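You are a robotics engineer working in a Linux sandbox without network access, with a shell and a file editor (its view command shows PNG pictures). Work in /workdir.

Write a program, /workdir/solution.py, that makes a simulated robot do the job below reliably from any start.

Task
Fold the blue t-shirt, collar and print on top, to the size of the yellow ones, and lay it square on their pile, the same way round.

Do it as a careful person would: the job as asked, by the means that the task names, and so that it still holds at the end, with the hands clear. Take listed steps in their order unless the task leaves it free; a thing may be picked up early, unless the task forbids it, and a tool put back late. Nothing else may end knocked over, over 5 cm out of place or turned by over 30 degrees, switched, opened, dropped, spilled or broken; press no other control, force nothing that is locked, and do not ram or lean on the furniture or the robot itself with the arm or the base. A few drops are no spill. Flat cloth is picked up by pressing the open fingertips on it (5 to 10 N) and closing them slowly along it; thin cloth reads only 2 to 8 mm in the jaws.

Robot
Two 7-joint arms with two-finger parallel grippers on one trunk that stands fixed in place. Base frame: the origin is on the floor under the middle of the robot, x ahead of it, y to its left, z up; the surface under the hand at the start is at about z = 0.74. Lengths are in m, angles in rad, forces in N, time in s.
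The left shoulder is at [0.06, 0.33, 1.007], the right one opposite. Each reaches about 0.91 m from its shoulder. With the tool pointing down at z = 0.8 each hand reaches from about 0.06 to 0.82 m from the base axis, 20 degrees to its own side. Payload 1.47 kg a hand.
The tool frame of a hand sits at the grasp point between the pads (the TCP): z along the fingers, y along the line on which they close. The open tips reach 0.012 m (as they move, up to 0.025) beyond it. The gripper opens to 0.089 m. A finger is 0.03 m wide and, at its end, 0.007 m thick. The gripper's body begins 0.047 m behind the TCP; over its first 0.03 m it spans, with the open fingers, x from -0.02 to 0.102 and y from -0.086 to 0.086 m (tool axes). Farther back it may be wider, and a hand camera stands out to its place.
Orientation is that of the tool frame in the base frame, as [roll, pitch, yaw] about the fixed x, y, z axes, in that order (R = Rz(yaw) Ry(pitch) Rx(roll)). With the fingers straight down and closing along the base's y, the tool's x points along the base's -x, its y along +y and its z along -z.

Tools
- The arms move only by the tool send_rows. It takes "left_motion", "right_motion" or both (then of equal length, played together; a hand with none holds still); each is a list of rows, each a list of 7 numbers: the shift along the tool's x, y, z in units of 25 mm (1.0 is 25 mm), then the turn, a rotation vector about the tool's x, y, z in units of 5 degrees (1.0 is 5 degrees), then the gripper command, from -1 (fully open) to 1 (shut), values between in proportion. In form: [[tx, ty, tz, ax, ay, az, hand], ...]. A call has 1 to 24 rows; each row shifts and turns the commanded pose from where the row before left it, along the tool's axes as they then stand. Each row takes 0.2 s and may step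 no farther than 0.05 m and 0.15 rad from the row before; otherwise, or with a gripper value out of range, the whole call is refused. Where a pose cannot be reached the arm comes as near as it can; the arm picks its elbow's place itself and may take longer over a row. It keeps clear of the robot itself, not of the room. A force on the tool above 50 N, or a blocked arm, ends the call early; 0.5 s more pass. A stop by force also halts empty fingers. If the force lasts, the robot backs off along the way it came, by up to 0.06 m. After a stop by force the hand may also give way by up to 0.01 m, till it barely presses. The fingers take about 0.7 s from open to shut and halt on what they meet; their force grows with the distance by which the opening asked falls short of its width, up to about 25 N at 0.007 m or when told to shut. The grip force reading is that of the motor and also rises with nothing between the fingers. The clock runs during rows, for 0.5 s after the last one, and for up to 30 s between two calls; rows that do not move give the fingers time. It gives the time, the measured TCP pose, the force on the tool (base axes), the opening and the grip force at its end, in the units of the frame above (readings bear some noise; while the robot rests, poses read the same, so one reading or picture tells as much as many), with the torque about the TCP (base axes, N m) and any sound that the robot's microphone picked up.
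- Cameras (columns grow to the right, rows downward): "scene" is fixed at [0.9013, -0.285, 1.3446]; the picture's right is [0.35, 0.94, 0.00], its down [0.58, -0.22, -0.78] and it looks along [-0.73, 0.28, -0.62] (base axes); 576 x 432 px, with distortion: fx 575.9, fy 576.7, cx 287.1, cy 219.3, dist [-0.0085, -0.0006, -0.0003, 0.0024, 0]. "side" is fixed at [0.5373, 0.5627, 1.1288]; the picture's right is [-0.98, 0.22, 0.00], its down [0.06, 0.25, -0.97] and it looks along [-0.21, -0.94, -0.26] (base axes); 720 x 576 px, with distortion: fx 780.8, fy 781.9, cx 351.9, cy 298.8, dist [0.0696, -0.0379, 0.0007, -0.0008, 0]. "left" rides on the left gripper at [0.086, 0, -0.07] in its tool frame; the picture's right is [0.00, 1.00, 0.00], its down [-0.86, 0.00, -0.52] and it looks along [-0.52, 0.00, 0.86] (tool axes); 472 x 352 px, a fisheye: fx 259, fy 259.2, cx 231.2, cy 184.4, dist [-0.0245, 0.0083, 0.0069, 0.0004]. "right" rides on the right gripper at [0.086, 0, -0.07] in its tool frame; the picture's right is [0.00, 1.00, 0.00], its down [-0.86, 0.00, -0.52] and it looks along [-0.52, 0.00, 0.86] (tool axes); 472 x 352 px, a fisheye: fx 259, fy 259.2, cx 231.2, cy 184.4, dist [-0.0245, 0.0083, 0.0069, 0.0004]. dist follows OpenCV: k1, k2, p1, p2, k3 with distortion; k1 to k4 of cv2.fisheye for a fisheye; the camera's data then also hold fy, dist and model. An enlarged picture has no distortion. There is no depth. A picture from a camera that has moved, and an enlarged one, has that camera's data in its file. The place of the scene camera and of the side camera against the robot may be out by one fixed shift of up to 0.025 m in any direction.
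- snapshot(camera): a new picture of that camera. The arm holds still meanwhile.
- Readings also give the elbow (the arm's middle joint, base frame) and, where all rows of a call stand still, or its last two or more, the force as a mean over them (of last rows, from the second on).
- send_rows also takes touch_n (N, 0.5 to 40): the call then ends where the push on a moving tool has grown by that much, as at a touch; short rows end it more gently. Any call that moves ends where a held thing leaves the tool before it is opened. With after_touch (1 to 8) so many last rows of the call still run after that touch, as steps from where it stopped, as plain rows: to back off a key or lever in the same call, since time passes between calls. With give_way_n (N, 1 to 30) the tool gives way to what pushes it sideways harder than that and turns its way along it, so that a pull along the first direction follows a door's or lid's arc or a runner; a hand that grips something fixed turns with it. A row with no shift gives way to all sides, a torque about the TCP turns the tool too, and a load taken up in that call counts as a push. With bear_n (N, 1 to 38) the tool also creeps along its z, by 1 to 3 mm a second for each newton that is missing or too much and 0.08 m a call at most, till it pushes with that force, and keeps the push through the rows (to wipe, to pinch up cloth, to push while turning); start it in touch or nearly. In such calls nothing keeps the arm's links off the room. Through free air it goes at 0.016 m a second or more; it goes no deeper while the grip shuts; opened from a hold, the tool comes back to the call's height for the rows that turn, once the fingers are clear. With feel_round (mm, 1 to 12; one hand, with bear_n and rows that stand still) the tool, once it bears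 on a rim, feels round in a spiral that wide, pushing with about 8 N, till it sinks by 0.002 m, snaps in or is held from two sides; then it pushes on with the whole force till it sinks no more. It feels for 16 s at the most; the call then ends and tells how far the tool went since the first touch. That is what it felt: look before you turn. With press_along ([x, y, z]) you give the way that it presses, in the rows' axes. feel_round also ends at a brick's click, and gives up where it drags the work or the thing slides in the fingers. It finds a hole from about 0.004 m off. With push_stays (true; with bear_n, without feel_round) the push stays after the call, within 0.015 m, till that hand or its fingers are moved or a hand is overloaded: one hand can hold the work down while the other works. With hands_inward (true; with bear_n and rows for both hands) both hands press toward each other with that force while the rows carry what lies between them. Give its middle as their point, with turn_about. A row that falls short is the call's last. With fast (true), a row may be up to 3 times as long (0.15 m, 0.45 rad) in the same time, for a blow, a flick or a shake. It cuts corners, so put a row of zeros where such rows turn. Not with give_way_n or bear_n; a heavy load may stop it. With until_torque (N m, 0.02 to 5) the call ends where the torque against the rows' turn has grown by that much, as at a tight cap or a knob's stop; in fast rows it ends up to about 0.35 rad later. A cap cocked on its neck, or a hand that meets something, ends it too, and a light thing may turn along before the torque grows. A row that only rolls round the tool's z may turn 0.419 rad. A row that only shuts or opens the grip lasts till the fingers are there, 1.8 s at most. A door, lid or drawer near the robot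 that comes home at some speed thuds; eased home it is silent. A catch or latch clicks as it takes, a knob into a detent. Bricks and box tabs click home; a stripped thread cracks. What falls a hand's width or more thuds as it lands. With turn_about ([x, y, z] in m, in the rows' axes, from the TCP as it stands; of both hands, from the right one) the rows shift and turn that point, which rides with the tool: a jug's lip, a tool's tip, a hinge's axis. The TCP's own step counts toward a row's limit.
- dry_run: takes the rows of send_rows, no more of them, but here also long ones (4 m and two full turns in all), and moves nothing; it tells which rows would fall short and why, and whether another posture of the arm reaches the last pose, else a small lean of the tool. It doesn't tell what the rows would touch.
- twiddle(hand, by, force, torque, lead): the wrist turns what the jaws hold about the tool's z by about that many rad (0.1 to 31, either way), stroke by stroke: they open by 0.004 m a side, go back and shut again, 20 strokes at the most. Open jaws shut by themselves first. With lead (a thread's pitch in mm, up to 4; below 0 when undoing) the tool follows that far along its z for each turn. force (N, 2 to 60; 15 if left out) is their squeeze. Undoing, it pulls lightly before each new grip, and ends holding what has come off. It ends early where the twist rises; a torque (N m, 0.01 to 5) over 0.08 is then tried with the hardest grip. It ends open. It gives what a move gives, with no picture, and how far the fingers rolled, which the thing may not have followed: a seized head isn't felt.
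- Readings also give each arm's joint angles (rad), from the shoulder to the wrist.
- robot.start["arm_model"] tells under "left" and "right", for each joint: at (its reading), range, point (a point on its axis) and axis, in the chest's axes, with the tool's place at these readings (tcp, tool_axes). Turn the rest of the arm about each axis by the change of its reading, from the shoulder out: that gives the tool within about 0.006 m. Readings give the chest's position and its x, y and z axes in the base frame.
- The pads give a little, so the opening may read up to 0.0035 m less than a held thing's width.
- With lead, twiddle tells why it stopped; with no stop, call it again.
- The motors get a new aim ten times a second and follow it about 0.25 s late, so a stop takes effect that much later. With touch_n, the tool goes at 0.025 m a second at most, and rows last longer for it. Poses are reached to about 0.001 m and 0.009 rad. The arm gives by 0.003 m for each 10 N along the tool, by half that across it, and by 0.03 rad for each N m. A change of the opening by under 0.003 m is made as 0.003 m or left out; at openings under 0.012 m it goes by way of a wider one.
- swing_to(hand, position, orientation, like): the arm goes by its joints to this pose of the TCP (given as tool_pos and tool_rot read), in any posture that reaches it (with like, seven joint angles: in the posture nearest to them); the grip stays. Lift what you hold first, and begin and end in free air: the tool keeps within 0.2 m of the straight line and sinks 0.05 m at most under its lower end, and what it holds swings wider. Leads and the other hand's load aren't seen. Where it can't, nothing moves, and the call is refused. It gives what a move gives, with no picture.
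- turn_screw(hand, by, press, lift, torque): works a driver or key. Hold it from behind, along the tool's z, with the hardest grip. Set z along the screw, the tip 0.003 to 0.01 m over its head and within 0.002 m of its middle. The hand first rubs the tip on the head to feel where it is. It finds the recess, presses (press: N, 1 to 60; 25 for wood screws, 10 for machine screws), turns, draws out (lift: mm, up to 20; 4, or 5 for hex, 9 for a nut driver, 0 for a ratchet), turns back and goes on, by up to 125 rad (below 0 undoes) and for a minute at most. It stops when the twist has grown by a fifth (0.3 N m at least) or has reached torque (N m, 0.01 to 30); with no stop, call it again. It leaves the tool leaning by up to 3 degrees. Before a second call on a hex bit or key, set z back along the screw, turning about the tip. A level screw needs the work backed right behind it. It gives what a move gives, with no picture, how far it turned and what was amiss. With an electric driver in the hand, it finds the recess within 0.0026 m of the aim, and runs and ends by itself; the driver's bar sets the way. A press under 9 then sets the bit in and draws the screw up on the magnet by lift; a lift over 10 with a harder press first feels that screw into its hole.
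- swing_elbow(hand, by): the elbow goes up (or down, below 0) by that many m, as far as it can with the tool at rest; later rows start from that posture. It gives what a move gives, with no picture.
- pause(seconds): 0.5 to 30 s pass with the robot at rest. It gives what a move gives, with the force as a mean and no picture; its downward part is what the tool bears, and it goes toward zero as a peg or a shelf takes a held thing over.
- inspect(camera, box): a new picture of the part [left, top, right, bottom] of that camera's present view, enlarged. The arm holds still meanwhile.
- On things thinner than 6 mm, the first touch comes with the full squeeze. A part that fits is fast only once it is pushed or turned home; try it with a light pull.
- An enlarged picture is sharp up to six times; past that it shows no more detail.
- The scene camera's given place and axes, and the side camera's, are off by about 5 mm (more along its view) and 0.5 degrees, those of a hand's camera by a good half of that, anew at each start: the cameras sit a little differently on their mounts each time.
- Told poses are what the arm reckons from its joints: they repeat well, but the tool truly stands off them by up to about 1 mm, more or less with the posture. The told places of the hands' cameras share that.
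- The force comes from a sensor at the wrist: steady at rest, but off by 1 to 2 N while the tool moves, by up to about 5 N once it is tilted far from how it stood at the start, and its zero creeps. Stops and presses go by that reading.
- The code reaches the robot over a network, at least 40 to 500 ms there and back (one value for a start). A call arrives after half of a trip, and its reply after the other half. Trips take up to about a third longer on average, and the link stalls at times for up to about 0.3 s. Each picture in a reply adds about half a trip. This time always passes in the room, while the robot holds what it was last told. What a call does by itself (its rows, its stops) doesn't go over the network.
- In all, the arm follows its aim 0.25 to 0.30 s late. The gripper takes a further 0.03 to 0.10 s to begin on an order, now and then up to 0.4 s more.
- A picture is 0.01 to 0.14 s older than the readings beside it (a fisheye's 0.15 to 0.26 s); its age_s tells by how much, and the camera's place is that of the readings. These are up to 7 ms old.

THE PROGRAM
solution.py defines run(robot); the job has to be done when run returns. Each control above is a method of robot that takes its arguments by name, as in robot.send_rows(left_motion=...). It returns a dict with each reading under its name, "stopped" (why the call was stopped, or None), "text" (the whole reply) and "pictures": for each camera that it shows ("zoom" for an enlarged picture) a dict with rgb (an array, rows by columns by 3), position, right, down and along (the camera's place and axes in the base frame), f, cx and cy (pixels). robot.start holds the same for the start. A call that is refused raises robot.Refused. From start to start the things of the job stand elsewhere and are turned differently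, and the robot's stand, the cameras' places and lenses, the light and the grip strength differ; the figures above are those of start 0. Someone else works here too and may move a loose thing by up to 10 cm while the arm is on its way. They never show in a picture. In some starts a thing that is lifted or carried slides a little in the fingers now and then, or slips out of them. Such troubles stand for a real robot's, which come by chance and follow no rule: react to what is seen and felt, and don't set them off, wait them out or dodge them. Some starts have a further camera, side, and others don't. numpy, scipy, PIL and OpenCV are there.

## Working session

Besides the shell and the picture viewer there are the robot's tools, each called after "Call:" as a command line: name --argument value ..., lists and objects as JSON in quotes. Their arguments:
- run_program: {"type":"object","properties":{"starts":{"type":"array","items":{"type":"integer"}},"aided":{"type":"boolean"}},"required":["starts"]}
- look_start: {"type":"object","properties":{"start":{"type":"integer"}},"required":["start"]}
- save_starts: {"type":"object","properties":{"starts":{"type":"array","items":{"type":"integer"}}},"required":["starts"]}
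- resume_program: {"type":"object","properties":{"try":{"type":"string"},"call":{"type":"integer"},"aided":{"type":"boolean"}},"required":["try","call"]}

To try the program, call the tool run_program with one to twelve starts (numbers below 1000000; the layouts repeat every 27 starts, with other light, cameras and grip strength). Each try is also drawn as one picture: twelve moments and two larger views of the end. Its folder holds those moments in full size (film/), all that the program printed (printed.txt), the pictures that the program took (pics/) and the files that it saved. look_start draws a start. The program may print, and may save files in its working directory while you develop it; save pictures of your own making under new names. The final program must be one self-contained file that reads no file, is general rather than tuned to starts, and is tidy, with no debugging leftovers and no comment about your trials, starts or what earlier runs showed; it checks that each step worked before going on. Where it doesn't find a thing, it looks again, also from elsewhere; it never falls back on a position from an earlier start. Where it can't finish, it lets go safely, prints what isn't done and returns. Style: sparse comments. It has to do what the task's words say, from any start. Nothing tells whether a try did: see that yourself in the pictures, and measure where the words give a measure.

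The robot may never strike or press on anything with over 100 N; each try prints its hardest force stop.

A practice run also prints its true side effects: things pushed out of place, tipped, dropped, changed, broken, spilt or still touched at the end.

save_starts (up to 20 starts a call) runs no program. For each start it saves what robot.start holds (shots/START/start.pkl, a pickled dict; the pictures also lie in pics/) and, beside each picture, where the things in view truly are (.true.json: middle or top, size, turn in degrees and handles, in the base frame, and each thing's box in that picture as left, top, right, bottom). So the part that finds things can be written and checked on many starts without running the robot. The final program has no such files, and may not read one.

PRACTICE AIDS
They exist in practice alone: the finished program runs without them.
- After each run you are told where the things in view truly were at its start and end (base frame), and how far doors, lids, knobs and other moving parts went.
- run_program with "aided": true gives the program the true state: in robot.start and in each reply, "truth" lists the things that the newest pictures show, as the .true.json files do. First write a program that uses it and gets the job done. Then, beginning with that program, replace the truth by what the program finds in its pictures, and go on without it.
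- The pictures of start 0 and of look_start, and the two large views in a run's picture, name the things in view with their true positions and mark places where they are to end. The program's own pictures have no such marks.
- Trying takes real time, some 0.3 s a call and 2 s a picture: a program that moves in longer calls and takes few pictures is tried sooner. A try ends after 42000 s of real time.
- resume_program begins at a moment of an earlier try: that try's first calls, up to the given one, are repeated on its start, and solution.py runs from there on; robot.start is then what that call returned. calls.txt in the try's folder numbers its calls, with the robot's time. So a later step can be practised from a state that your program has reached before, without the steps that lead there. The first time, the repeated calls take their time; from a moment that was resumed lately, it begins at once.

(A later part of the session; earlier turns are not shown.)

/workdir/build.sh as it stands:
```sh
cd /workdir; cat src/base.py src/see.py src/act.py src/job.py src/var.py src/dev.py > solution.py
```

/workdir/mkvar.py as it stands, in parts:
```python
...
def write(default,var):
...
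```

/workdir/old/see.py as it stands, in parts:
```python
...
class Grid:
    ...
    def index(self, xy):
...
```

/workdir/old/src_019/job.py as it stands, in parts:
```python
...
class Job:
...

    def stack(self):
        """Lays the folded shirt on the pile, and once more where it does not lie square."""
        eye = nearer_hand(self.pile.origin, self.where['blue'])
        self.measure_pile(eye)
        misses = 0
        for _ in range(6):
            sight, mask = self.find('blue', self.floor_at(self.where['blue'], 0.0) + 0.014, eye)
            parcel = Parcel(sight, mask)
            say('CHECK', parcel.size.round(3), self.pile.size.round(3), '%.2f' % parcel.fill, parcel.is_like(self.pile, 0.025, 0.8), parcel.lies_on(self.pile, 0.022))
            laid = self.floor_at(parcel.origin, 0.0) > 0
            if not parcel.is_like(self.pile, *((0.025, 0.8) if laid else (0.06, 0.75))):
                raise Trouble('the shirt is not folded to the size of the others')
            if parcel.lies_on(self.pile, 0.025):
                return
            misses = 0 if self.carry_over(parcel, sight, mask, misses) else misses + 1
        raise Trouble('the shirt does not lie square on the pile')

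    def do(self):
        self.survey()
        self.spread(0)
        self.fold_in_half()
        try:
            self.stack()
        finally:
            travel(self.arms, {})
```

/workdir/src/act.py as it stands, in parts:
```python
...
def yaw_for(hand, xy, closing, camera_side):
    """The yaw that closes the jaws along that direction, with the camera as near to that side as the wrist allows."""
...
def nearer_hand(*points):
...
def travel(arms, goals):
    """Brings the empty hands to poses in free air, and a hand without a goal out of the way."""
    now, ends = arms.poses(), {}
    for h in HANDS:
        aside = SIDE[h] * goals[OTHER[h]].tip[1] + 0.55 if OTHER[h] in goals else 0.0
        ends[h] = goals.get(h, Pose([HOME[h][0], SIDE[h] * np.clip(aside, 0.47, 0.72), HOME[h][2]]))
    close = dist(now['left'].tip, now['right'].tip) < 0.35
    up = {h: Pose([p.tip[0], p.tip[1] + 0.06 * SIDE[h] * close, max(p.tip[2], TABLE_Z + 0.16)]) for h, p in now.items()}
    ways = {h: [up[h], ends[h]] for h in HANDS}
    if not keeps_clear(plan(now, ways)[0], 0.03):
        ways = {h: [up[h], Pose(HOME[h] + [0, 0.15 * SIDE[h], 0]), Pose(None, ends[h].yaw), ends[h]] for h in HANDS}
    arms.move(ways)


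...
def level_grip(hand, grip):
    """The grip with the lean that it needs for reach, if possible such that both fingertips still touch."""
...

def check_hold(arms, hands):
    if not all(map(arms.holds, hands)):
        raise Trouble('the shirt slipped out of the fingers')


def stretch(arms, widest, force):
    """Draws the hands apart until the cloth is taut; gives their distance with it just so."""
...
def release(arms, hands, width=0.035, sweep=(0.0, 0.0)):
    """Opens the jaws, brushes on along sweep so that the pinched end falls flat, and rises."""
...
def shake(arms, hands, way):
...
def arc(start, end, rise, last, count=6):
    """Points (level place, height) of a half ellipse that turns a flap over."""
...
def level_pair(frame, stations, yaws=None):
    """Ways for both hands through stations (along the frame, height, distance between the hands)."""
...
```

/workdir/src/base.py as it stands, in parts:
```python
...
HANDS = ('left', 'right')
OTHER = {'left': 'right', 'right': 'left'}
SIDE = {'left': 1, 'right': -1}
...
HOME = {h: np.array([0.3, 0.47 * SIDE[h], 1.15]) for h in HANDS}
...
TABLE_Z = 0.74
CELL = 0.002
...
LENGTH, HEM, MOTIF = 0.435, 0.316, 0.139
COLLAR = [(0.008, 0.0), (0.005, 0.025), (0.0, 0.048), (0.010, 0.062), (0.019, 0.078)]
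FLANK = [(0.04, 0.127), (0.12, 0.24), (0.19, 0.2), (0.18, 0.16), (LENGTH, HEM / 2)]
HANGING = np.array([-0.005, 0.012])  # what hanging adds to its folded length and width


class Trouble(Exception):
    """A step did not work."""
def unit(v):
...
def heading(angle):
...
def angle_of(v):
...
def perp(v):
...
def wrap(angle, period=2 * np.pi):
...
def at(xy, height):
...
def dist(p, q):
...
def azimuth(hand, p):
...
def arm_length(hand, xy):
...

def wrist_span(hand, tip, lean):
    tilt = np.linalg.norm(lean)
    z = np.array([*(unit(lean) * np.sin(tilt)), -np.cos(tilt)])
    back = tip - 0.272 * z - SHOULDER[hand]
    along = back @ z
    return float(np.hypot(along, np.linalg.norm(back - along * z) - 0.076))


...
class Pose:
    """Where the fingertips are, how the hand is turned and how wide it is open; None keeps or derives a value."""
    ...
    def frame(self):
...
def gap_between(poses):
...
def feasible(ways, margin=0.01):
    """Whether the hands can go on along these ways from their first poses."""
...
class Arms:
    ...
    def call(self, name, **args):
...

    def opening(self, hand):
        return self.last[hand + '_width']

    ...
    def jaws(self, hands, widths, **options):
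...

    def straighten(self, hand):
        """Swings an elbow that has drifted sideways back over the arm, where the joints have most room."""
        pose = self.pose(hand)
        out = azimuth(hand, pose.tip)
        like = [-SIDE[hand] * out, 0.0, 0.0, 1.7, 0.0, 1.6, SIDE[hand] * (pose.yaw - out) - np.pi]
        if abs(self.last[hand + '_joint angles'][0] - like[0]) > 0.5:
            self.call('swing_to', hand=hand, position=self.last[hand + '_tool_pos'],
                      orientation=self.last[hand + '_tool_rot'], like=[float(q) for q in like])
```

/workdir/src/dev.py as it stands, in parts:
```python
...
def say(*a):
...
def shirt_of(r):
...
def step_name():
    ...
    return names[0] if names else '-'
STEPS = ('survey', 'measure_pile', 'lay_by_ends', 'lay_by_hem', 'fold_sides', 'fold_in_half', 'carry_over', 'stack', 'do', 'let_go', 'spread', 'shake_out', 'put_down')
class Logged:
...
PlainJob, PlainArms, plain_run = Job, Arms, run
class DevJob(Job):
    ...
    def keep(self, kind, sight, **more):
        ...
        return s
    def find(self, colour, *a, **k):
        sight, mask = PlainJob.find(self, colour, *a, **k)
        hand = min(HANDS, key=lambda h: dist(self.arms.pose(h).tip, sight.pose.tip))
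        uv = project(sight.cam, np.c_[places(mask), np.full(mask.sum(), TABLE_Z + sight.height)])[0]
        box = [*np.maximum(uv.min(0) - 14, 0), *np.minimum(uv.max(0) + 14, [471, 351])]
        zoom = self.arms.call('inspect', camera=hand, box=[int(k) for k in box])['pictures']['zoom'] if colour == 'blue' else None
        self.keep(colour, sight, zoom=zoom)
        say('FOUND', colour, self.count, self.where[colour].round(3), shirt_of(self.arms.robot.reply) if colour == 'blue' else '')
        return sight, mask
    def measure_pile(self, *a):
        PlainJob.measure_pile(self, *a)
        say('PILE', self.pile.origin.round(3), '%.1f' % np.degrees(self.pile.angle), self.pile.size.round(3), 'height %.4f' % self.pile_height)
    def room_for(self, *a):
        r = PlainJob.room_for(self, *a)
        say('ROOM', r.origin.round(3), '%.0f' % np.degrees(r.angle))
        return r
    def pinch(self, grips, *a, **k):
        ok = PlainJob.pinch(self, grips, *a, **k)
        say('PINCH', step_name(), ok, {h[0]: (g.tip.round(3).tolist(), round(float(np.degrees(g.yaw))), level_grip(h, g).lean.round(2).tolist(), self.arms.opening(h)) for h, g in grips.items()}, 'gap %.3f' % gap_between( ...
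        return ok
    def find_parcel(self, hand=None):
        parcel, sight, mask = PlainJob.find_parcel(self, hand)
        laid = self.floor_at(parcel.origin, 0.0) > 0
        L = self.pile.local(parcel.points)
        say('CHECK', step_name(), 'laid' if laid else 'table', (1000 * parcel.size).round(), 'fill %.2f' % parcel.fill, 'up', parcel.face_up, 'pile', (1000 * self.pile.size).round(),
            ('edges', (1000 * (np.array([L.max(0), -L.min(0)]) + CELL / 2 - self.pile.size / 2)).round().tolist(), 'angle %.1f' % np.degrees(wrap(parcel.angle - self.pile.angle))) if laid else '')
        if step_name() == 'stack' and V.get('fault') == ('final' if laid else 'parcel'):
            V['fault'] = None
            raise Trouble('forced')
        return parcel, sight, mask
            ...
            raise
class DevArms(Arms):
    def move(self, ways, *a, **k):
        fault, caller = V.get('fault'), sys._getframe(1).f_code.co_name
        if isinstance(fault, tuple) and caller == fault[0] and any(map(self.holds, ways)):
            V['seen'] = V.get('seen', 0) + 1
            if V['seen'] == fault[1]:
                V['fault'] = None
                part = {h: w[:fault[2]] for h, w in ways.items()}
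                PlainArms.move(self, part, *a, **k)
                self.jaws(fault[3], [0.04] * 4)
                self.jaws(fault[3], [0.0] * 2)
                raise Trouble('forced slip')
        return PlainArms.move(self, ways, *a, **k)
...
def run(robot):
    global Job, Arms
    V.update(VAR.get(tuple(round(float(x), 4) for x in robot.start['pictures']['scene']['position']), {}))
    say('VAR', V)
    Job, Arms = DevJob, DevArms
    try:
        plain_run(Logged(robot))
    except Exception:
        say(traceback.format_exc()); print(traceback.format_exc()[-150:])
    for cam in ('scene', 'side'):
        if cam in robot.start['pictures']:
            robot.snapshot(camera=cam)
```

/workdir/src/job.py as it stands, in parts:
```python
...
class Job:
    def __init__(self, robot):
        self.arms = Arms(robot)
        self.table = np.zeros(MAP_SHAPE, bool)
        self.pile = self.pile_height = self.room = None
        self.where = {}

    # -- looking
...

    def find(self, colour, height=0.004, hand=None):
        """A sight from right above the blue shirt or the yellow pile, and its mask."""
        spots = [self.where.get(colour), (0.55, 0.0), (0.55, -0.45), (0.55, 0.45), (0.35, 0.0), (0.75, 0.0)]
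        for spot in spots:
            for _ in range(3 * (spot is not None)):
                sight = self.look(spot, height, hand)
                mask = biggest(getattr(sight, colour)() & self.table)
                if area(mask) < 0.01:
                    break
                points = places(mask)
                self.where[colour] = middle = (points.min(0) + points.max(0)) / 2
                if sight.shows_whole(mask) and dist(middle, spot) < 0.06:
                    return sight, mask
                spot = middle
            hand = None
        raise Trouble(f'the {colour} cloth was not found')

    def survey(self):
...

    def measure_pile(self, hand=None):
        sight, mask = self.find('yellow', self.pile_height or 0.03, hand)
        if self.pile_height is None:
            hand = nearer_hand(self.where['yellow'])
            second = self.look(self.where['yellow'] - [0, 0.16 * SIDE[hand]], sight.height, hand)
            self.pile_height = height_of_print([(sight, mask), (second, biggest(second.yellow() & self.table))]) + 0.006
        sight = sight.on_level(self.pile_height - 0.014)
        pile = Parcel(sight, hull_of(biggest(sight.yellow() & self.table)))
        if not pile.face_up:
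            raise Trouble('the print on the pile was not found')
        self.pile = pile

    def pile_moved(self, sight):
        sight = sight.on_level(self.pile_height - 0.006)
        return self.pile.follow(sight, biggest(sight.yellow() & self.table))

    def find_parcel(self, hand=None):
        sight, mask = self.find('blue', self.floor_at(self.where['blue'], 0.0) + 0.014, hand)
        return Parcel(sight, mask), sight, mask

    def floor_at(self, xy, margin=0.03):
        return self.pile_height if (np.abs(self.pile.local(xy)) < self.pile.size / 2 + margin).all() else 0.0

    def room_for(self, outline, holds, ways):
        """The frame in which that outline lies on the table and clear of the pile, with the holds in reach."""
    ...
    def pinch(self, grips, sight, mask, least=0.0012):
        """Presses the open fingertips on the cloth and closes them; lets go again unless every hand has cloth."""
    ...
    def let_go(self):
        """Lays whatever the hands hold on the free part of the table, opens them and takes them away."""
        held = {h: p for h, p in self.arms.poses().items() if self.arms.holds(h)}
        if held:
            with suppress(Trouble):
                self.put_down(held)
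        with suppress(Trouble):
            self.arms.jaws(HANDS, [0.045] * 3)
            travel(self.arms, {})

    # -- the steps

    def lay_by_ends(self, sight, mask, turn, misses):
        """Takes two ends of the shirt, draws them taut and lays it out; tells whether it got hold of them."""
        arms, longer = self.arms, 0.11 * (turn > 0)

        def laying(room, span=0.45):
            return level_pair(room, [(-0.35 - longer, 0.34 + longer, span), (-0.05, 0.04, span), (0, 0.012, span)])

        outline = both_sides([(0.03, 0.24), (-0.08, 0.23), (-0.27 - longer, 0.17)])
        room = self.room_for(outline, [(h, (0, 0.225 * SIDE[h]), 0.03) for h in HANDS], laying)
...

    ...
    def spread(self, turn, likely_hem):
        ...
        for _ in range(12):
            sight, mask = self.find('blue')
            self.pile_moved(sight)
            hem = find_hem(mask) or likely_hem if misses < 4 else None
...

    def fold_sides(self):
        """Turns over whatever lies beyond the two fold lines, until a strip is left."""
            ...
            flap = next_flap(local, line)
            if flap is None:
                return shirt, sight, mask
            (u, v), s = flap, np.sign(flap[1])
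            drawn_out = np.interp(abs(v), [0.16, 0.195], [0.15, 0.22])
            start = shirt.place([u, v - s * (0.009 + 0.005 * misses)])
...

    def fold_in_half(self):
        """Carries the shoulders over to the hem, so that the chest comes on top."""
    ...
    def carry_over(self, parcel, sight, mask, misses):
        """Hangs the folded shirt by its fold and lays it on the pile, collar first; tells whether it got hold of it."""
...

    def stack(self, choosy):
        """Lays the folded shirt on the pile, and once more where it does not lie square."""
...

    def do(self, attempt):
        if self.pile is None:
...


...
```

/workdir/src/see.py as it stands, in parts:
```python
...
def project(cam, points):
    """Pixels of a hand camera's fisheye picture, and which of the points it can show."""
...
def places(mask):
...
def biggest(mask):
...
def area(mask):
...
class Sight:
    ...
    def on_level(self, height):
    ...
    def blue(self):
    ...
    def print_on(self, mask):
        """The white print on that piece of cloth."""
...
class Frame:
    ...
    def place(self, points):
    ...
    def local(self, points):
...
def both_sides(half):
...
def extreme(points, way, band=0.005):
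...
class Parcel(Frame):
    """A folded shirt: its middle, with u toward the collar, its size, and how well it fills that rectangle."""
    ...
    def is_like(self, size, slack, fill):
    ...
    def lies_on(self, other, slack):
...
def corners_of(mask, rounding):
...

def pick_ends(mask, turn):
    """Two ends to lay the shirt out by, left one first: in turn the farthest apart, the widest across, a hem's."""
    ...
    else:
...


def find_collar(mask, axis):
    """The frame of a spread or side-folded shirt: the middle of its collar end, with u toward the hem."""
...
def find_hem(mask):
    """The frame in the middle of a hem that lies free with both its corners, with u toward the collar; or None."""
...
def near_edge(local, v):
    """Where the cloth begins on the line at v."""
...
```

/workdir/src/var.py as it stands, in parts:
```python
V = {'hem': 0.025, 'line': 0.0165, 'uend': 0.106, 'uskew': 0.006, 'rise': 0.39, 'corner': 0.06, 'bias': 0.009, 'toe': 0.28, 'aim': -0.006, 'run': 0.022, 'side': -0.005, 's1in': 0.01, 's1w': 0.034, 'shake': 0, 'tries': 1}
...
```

View /workdir/v/a.png

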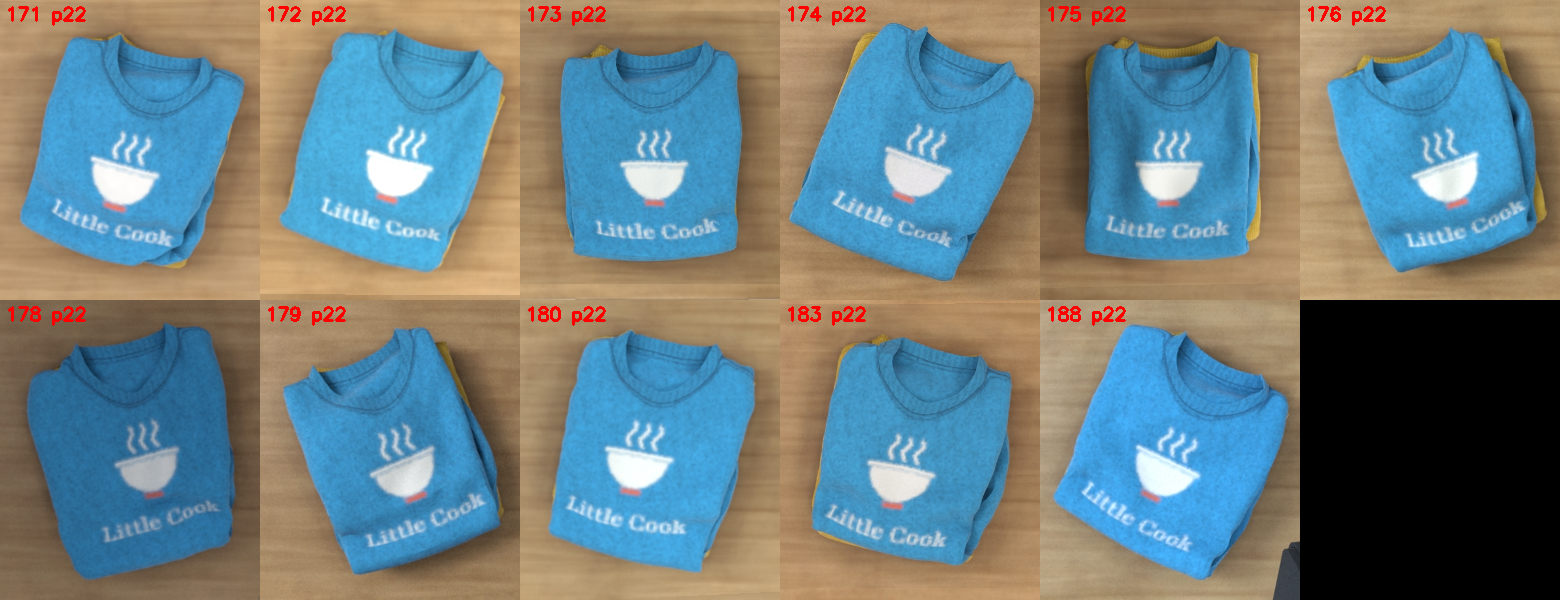

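```bash
cd /workdir && cp -r src old/src_023
python - <<'EOF'
import re
b=open('src/base.py').read()
a=b.index("    def straighten(self, hand):")
b=b[:a]+'''    def swing(self, hand, pose):
        """Goes to the pose by the joints, with the elbow over the arm, where they have most room."""
        out, (position, axes) = azimuth(hand, pose.tip), pose.frame()
        like = [-SIDE[hand] * out, 0.0, 0.0, 1.7, 0.0, 1.6, SIDE[hand] * (pose.yaw - out) - np.pi]
        self.call('swing_to', hand=hand, position=position.tolist(), like=[float(q) for q in like],
                  orientation=Rotation.from_matrix(axes).as_euler('xyz').tolist())

    def straighten(self, hand):
        pose = self.pose(hand)
        if abs(self.last[hand + '_joint angles'][0] + SIDE[hand] * azimuth(hand, pose.tip)) > 0.5:
            self.swing(hand, pose)
'''
b=b.replace('''def wrist_span(hand, tip, lean):''','''def no_farther(hand, xy, reach):
    return np.asarray(xy) - max(arm_length(hand, xy) - reach, 0.0) * heading(azimuth(hand, xy))


def wrist_span(hand, tip, lean):''')
b=b.replace('''    def opening(self, hand):''','''    def clock(self):
        return self.last['clock']

    def opening(self, hand):''')
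b=b.replace('''what hanging adds to its folded length and width
''','''what hanging adds to its folded length and width
CHOOSY_UNTIL, TRY_UNTIL = 900.0, 1500.0  # by the robot's clock
''')
open('src/base.py','w').write(b)

s=open('src/see.py').read()
a=s.index("def pick_ends(mask, turn):");e=s.index("def find_collar(mask, axis):")
s=s[:a]+'''def farthest_apart(points):
    gaps = np.linalg.norm(points[:, None] - points, axis=-1)
    return points[list(np.unravel_index(gaps.argmax(), gaps.shape))]


def pairs_of_ends(mask, room, lays):
    """Pairs to lay the shirt out by, best first. If it hung by its farthest ends, one gives way to the lowest corner."""
    corners = corners_of(mask, 0.0005)
    ends = farthest_apart(corners)
    pairs = [ends, corners[[corners[:, 1].argmin(), corners[:, 1].argmax()]]]
    if lays and np.abs(room.local(ends)[:, 0]).max() < 0.06:
        lowest_corner = extreme(corners, -room.u, 0.001)
        ends = sorted(ends, key=lambda p: dist(p, lowest_corner), reverse=lays % 4 != 3)
        pairs = [(lowest_corner, end) for end in ends]
    return [sorted(pair, key=lambda p: -p[1]) for pair in pairs]


def inward(mask, point):
    points = places(mask)
    return unit(points[np.linalg.norm(points - point, axis=1) < 0.04].mean(0) - point)


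def lies_backward(sight, mask):
    """Whether the shirt lies open, face up, with its collar toward the robot."""
    white = sight.print_on(mask)
    return area(mask) > 0.09 and area(white) > 0.001 and places(white)[:, 0].mean() < places(mask)[:, 0].mean() - 0.02


'''+s[e:]
open('src/see.py','w').write(s)

c=open('src/act.py').read()
c=c.replace('''    up = {h: Pose([p.tip[0], p.tip[1] + 0.06 * SIDE[h] * close, max(p.tip[2], TABLE_Z + 0.16)]) for h, p in now.items()}
''','''    up = {h: Pose([*no_farther(h, p.tip[:2] + [0, 0.06 * SIDE[h] * close], 0.78), max(p.tip[2], TABLE_Z + 0.16)])
          for h, p in now.items()}
''')
c=c.replace('''def check_hold(arms, hands):''','''def within_reach(grips):
    poses = {h: level_grip(h, g) for h, g in grips.items()}
    return all(np.linalg.norm(p.lean) < 0.5 for p in poses.values()) and feasible({h: [p] for h, p in poses.items()})


def end_grips(mask, ends, inset, heaped):
    """Grips on two ends, left one first, with the hands tipped apart where they are close."""
    line, grips = unit(ends[0] - ends[1]), {}
    for h, p in zip(HANDS, ends):
        tip = p + inset * (-SIDE[h] * line if heaped else inward(mask, p))
        grips[h] = Pose(tip, yaw_for(h, p, perp(line), SIDE[h] * line), np.zeros(2), 0.04)
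    while gap_between({h: level_grip(h, g) for h, g in grips.items()}) < 0.012 and np.linalg.norm(grips['left'].lean) < 0.4:
        for h, g in grips.items():
            g.lean = g.lean - 0.05 * SIDE[h] * line
    return grips


def hem_grips(mask, hem, inset):
    points, grips = places(mask), {}
    points = points[hem.local(points)[:, 0] < 0.1]
    for h in HANDS:
        out = unit(SIDE[h] * np.sign(hem.v[1]) * hem.v - hem.u)
        yaw = SIDE[h] * 1.3 + wrap(angle_of(perp(out)) - SIDE[h] * 1.3, np.pi)
        grips[h] = Pose(extreme(points, out) - inset * out, yaw, None, 0.034)
    return grips


def check_hold(arms, hands):''')
open('src/act.py','w').write(c)

j=open('src/job.py').read()
j=j.replace('''        self.pile = self.pile_height = self.room = None
        self.where = {}
''','''        self.pile = self.pile_height = self.room = None
        self.where, self.heaped = {}, True
''')
a=j.index("    def find_parcel(self, hand=None):");e=j.index("    def floor_at(")
j=j[:a]+'''    def find_shirt(self, height=0.004, hand=None):
        sight, mask = self.find('blue', height, hand)
        floor = self.floor_at(self.where['blue'], 0.0)
        if floor:
            sight = sight.on_level(floor + height)
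            mask = biggest(sight.blue() & self.table)
        return sight, mask

'''+j[e:]
j=j.replace('''            self.arms.jaws(HANDS, [0.045] * 3)
            travel(self.arms, {})
''','''            self.arms.jaws(HANDS, [0.045] * 3)
            travel(self.arms, {})
        for h in HANDS:
            if self.arms.pose(h).tip[2] < HOME[h][2] - 0.03:
                with suppress(Trouble):
                    self.arms.swing(h, Pose(HOME[h], SIDE[h] * np.pi, np.zeros(2)))
''')
a=j.index("    def lay_by_ends(");e=j.index("    def fold_sides(self):")
j=j[:a]+'''    def room_for_ends(self):
        outline = both_sides([(0.03, 0.23), (-0.08, 0.22), (-0.27 if self.heaped else -0.36, 0.17)])
        return self.room_for(outline, [(h, (0, 0.21 * SIDE[h]), 0.03) for h in HANDS], self.laying_by_ends)

    def laying_by_ends(self, room, span=0.42):
        drop = 0.34 if self.heaped else 0.43
        return level_pair(room, [(-drop - 0.01, drop, span), (-0.05, 0.04, span), (0, 0.012, span)])

    def lay_by_ends(self, grips, sight, mask):
        """Takes two ends of the shirt, draws them taut and lays it out; tells whether it got hold of them."""
        arms, room = self.arms, self.room_for_ends()
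        if not self.pinch(grips, sight, mask):
            return False
        line = grips['left'].tip - grips['right'].tip
        span = np.linalg.norm(line) + 0.05 * self.heaped
        yaws = {h: g.yaw + room.angle + np.pi / 2 - angle_of(line) for h, g in grips.items()}
        ways = level_pair(room, [(-0.15, 0.26, span), (-0.23, 0.38 if self.heaped else 0.47, span)], yaws)
        arms.move({h: [Pose(at(g.tip, 0.08), None, g.lean)] + ways[h] for h, g in grips.items()})
        if not self.heaped:
            shake(arms, HANDS, -0.11 * room.u)
        arms.move(self.laying_by_ends(room, stretch(arms, 0.58, 3.5)), step=0.04)
        release(arms, HANDS, 0.04)
        self.where['blue'] = room.place([-0.12, 0])
        return True

    def lay_by_one_end(self, sight, mask, misses):
        """Hangs the shirt by one end, a folded one by its neck, and draws that end over to the other side."""
        arms, room, parcel = self.arms, self.room_for_ends(), Parcel(sight, mask)
        floor = self.floor_at(parcel.origin, 0.0)
        neck = parcel.place([-near_edge(parcel.local(parcel.points) * [-1, 1], 0.0), 0])
        end = min(farthest_apart(corners_of(mask, 0.0005)), key=lambda p: p[0])
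        if parcel.is_like(self.pile.size, 0.07, 0.75) and arm_length(nearer_hand(neck), neck) < 0.78 and misses < 3:
            end = neck
        way, side = inward(mask, end), 1 if end[1] < parcel.origin[1] else -1
        tip = end + (0.015 + 0.005 * (misses % 3) + 0.02 * (floor > 0)) * way
        line = room.place([[-0.15, side * v] for v in (-0.24, 0.19, 0.24)])
        hand = nearer_hand(tip) if max(arm_length(h, tip) for h in HANDS) > 0.72 else nearer_hand(*line)
        if not self.pinch({hand: Pose(tip, yaw_for(hand, tip, way, heading(0.0)), None, 0.04)}, sight, mask):
            return False
        up = [(tip, floor + 0.1), (no_farther(hand, parcel.origin, 0.65), 0.54), (no_farther(hand, line[0], 0.68), 0.54)]
        aside = Pose(HOME[OTHER[hand]] - [0, 0.25 * SIDE[hand], 0])
        arms.move({hand: [Pose(at(xy, z)) for xy, z in up], OTHER[hand]: [Pose(), aside, Pose()]})
        shake(arms, [hand], -0.11 * heading(azimuth(hand, line[0])))
        arms.move({hand: [Pose(at(no_farther(hand, xy, 0.78), z)) for xy, z in zip(line[1:], (0.04, 0.012))]}, step=0.04)
        release(arms, [hand], 0.04)
        self.where['blue'] = room.place([-0.15, 0])
        return True

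    def lay_by_hem(self, grips, sight, mask):
        """Hangs the shirt by its hem, lays it face down and turns the corners in; tells whether it got hold of them."""
        arms = self.arms

        def yaws(room, degrees):
            return {h: room.angle + SIDE[h] * np.radians(degrees) for h in HANDS}

        def laying(room, span=0.3):
            legs = [level_pair(room, [(u, z, span)], yaws(room, yaw)) for u, z, yaw in ((-0.445, 0.46, 90), (-0.05, 0.04, 120), (0, 0.015, 135))]
            return {h: [leg[h][0] for leg in legs] for h in HANDS}

        outline = [(u - 0.39, v - 0.015) for u, v in both_sides(COLLAR[2:3] + FLANK)]
        holds = [(h, (0, 0.16 * SIDE[h]), 0.03) for h in HANDS] + [(h, (0, 0.03 * SIDE[h]), 0.07) for h in HANDS]
        room = self.room_for(outline, holds, laying)
        if not self.pinch(grips, sight, mask):
            return False
        onward = unit(places(mask).mean(0) - np.mean([g.tip for g in grips.values()], 0))
        ways = level_pair(room, [(-0.22, 0.36, 0.28), (-0.22, 0.48, 0.28)], yaws(room, 90))
        arms.move({h: [Pose(at(g.tip + 0.04 * onward, 0.12))] + ways[h] for h, g in grips.items()})
        span = stretch(arms, HEM + 0.05, 2.5)
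        if V['shake']:
            arms.move(level_pair(room, [(-0.22, 0.5, span)]))
            shake(arms, HANDS, -0.11 * room.u)
        ways = laying(room, span)
        arms.move({h: way[:1] for h, way in ways.items()}, step=0.025)
        arms.move({h: way[1:] for h, way in ways.items()}, step=0.04)
        self.where['blue'] = room.place([-0.18, 0])
        if abs(span - HEM) > 0.035:
            release(arms, HANDS)
            raise Trouble('the hem was not caught by its corners')
        for h in ('right', 'left'):
            s = SIDE[h]
            start, end = arms.pose(h).tip[:2], room.place([0, s * V['hem']])
            way = [Pose(at(xy, z + 0.006), yaws(room, 150 + 15 * k)[h]) for k, (xy, z) in enumerate(arc(start, end, 0.045, 0.008))]
            turned = feasible({h: way})
            if turned:
                arms.move({h: way}, step=0.03)
            release(arms, [h], 0.035, 0.012 * unit(room.u + (-s if turned else s) * room.v))
            if h == 'right':
                arms.move({h: [Pose(at(room.place([-0.25, -0.45]), 0.35))]})
        return True

    def two_handed(self, sight, mask, lays, misses):
        """The ways, best first, in which both hands can lay the shirt out from where it lies."""
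        if lies_backward(sight, mask) or self.floor_at(self.where['blue'], 0.0):
            return []
        hem = find_hem(mask)
        options = [(self.lay_by_hem, hem_grips(mask, hem, 0.008 + 0.004 * misses))] if hem else []
        for ends in pairs_of_ends(mask, self.room, lays):
            if dist(*ends) > (0.2 if self.heaped else 0.32):
                options.append((self.lay_by_ends, end_grips(mask, ends, 0.026 + 0.004 * misses, self.heaped)))
        return [option for option in options if within_reach(option[1])]

    def spread(self):
        """Lays the shirt out, as often as it takes, until it can be laid on its face by the hem."""
        lays = misses = 0
        for _ in range(12):
            sight, mask = self.find_shirt()
            self.pile_moved(sight)
            options = self.two_handed(sight, mask, lays, misses % 3)[misses // 3:]
            lay, grips = options[0] if options else (None, None)
            if not (lay(grips, sight, mask) if lay else self.lay_by_one_end(sight, mask, misses)):
                misses += 1
                continue
            if lay == self.lay_by_hem:
                return
            lays, misses, self.heaped = lays + 1 if lay else 0, 0, False
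        raise Trouble('the shirt could not be spread')

'''+j[e:]
j=j.replace('''            sight, mask = self.find('blue')
            shirt, miss = find_collar''','''            sight, mask = self.find_shirt()
            shirt, miss = find_collar''')
j=j.replace("drawn_out = np.interp(abs(v), [0.16, 0.195], [0.15, 0.22])","drawn_out = np.interp(abs(v), [0.16, 0.185, 0.205, 0.235], [0.15, 0.18, 0.209, 0.219])")
j=j.replace("            if flap is None:\n                return shirt, sight, mask\n","            if flap is None:\n                return shirt, sight, mask\n")
a=j.index("    def stack(self, choosy):")
j=j[:a]+'''    def stack(self):
        """Lays the folded shirt on the pile, and once more where it does not lie square."""
        eye = nearer_hand(self.pile.origin, self.where['blue'])
        self.measure_pile(eye)
        choosy, misses = self.arms.clock() < CHOOSY_UNTIL, 0
        for _ in range(6):
            sight, mask = self.find_shirt(0.014, eye)
            parcel = Parcel(sight, mask)
            if self.floor_at(parcel.origin, 0.0):
                neat = parcel.is_like(self.pile.size, *((0.022, 0.84) if choosy else (0.026, 0.8)))
            else:
                neat = parcel.is_like(self.pile.size - HANGING, *((0.026, 0.82) if choosy else (0.05, 0.75)))
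            if not neat:
                raise Trouble('the shirt is not folded square to the size of the others')
            if parcel.lies_on(self.pile, 0.022 if choosy else 0.026):
                return
            misses = 0 if self.carry_over(parcel, sight, mask, misses) else misses + 1
        raise Trouble('the shirt does not lie square on the pile')

    def do(self):
        if self.pile is None:
            self.survey()
        self.spread()
        self.fold_in_half()
        self.stack()


def run(robot):
    job = Job(robot)
    for attempt in range(1, 9):
        try:
            job.do()
            print('The blue t-shirt lies folded on the pile.')
            return
        except Trouble as trouble:
            print(f'Attempt {attempt} failed: {trouble}.')
        finally:
            job.let_go()
        if job.arms.clock() > TRY_UNTIL:
            break
        job.heaped = job.room is None
    print('Not done: the blue t-shirt does not lie neatly folded on the pile.')
'''
open('src/job.py','w').write(j)

d=open('src/dev.py').read()
a=d.index("    def find(self, colour");e=d.index("    def measure_pile(")
d=d[:a]+'''    def find(self, colour, *a, **k):
        sight, mask = PlainJob.find(self, colour, *a, **k)
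        if colour == 'yellow':
            self.keep(colour, sight, zoom=None)
        return sight, mask
    def find_shirt(self, *a, **k):
        sight, mask = PlainJob.find_shirt(self, *a, **k)
        hand = min(HANDS, key=lambda h: dist(self.arms.pose(h).tip, sight.pose.tip))
        uv = project(sight.cam, np.c_[places(mask), np.full(mask.sum(), TABLE_Z + sight.height)])[0]
        box = [*np.maximum(uv.min(0) - 14, 0), *np.minimum(uv.max(0) + 14, [471, 351])]
        self.keep('blue', sight, zoom=self.arms.call('inspect', camera=hand, box=[int(k) for k in box])['pictures']['zoom'])
        say('FOUND blue', self.count, self.where['blue'].round(3), shirt_of(self.arms.robot.reply))
        if step_name() == 'stack':
            parcel = Parcel(sight, mask)
            laid = self.floor_at(parcel.origin, 0.0) > 0
            L = self.pile.local(parcel.points)
            say('CHECK', 'laid' if laid else 'table', (1000 * parcel.size).round(), 'fill %.2f' % parcel.fill, 'up', parcel.face_up, 'pile', (1000 * self.pile.size).round(),
                ('edges', (1000 * (np.array([L.max(0), -L.min(0)]) + CELL / 2 - self.pile.size / 2)).round().tolist(), 'angle %.1f' % np.degrees(wrap(parcel.angle - self.pile.angle))) if laid else '')
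            if V.get('fault') == ('final' if laid else 'parcel'):
                V['fault'] = None
                raise Trouble('forced')
        return sight, mask
    def fold_sides(self):
        r = PlainJob.fold_sides(self)
        if V.get('fault') == 'strip':
            V['fault'] = None
            raise Trouble('forced')
        return r
'''+d[e:]
a=d.index("    def find_parcel(");e=d.index("    def pile_moved(")
d=d[:a]+d[e:]
a=d.index("    def do(self, attempt):");e=d.index("class DevArms")
d=d[:a]+'''    attempt = -1
    def do(self):
        self.attempt += 1
        say('ATTEMPT', self.attempt)
        if self.attempt >= V.get('tries', 4) or self.arms.clock() > V.get('until', 800): raise RuntimeError('enough')
        try:
            PlainJob.do(self)
        except Exception:
            say(traceback.format_exc())
            raise
'''+d[e:]
d=d.replace("'shake_out', 'put_down')","'lay_by_one_end', 'put_down')")
d=d.replace("print(traceback.format_exc()[-150:])","print(traceback.format_exc()[-60:])")
open('src/dev.py','w').write(d)
EOF
grep -n "heaped" src/job.py | cut -c1-140
```

```text
10:        self.where, self.heaped = {}, True
159:        outline = both_sides([(0.03, 0.23), (-0.08, 0.22), (-0.27 if self.heaped else -0.36, 0.17)])
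163:        drop = 0.34 if self.heaped else 0.43
172:        span = np.linalg.norm(line) + 0.05 * self.heaped
174:        ways = level_pair(room, [(-0.15, 0.26, span), (-0.23, 0.38 if self.heaped else 0.47, span)], yaws)
176:        if not self.heaped:
255:            if dist(*ends) > (0.2 if self.heaped else 0.32):
256:                options.append((self.lay_by_ends, end_grips(mask, ends, 0.026 + 0.004 * misses, self.heaped)))
272:            lays, misses, self.heaped = lays + 1 if lay else 0, 0, False
407:        job.heaped = job.room is None
```

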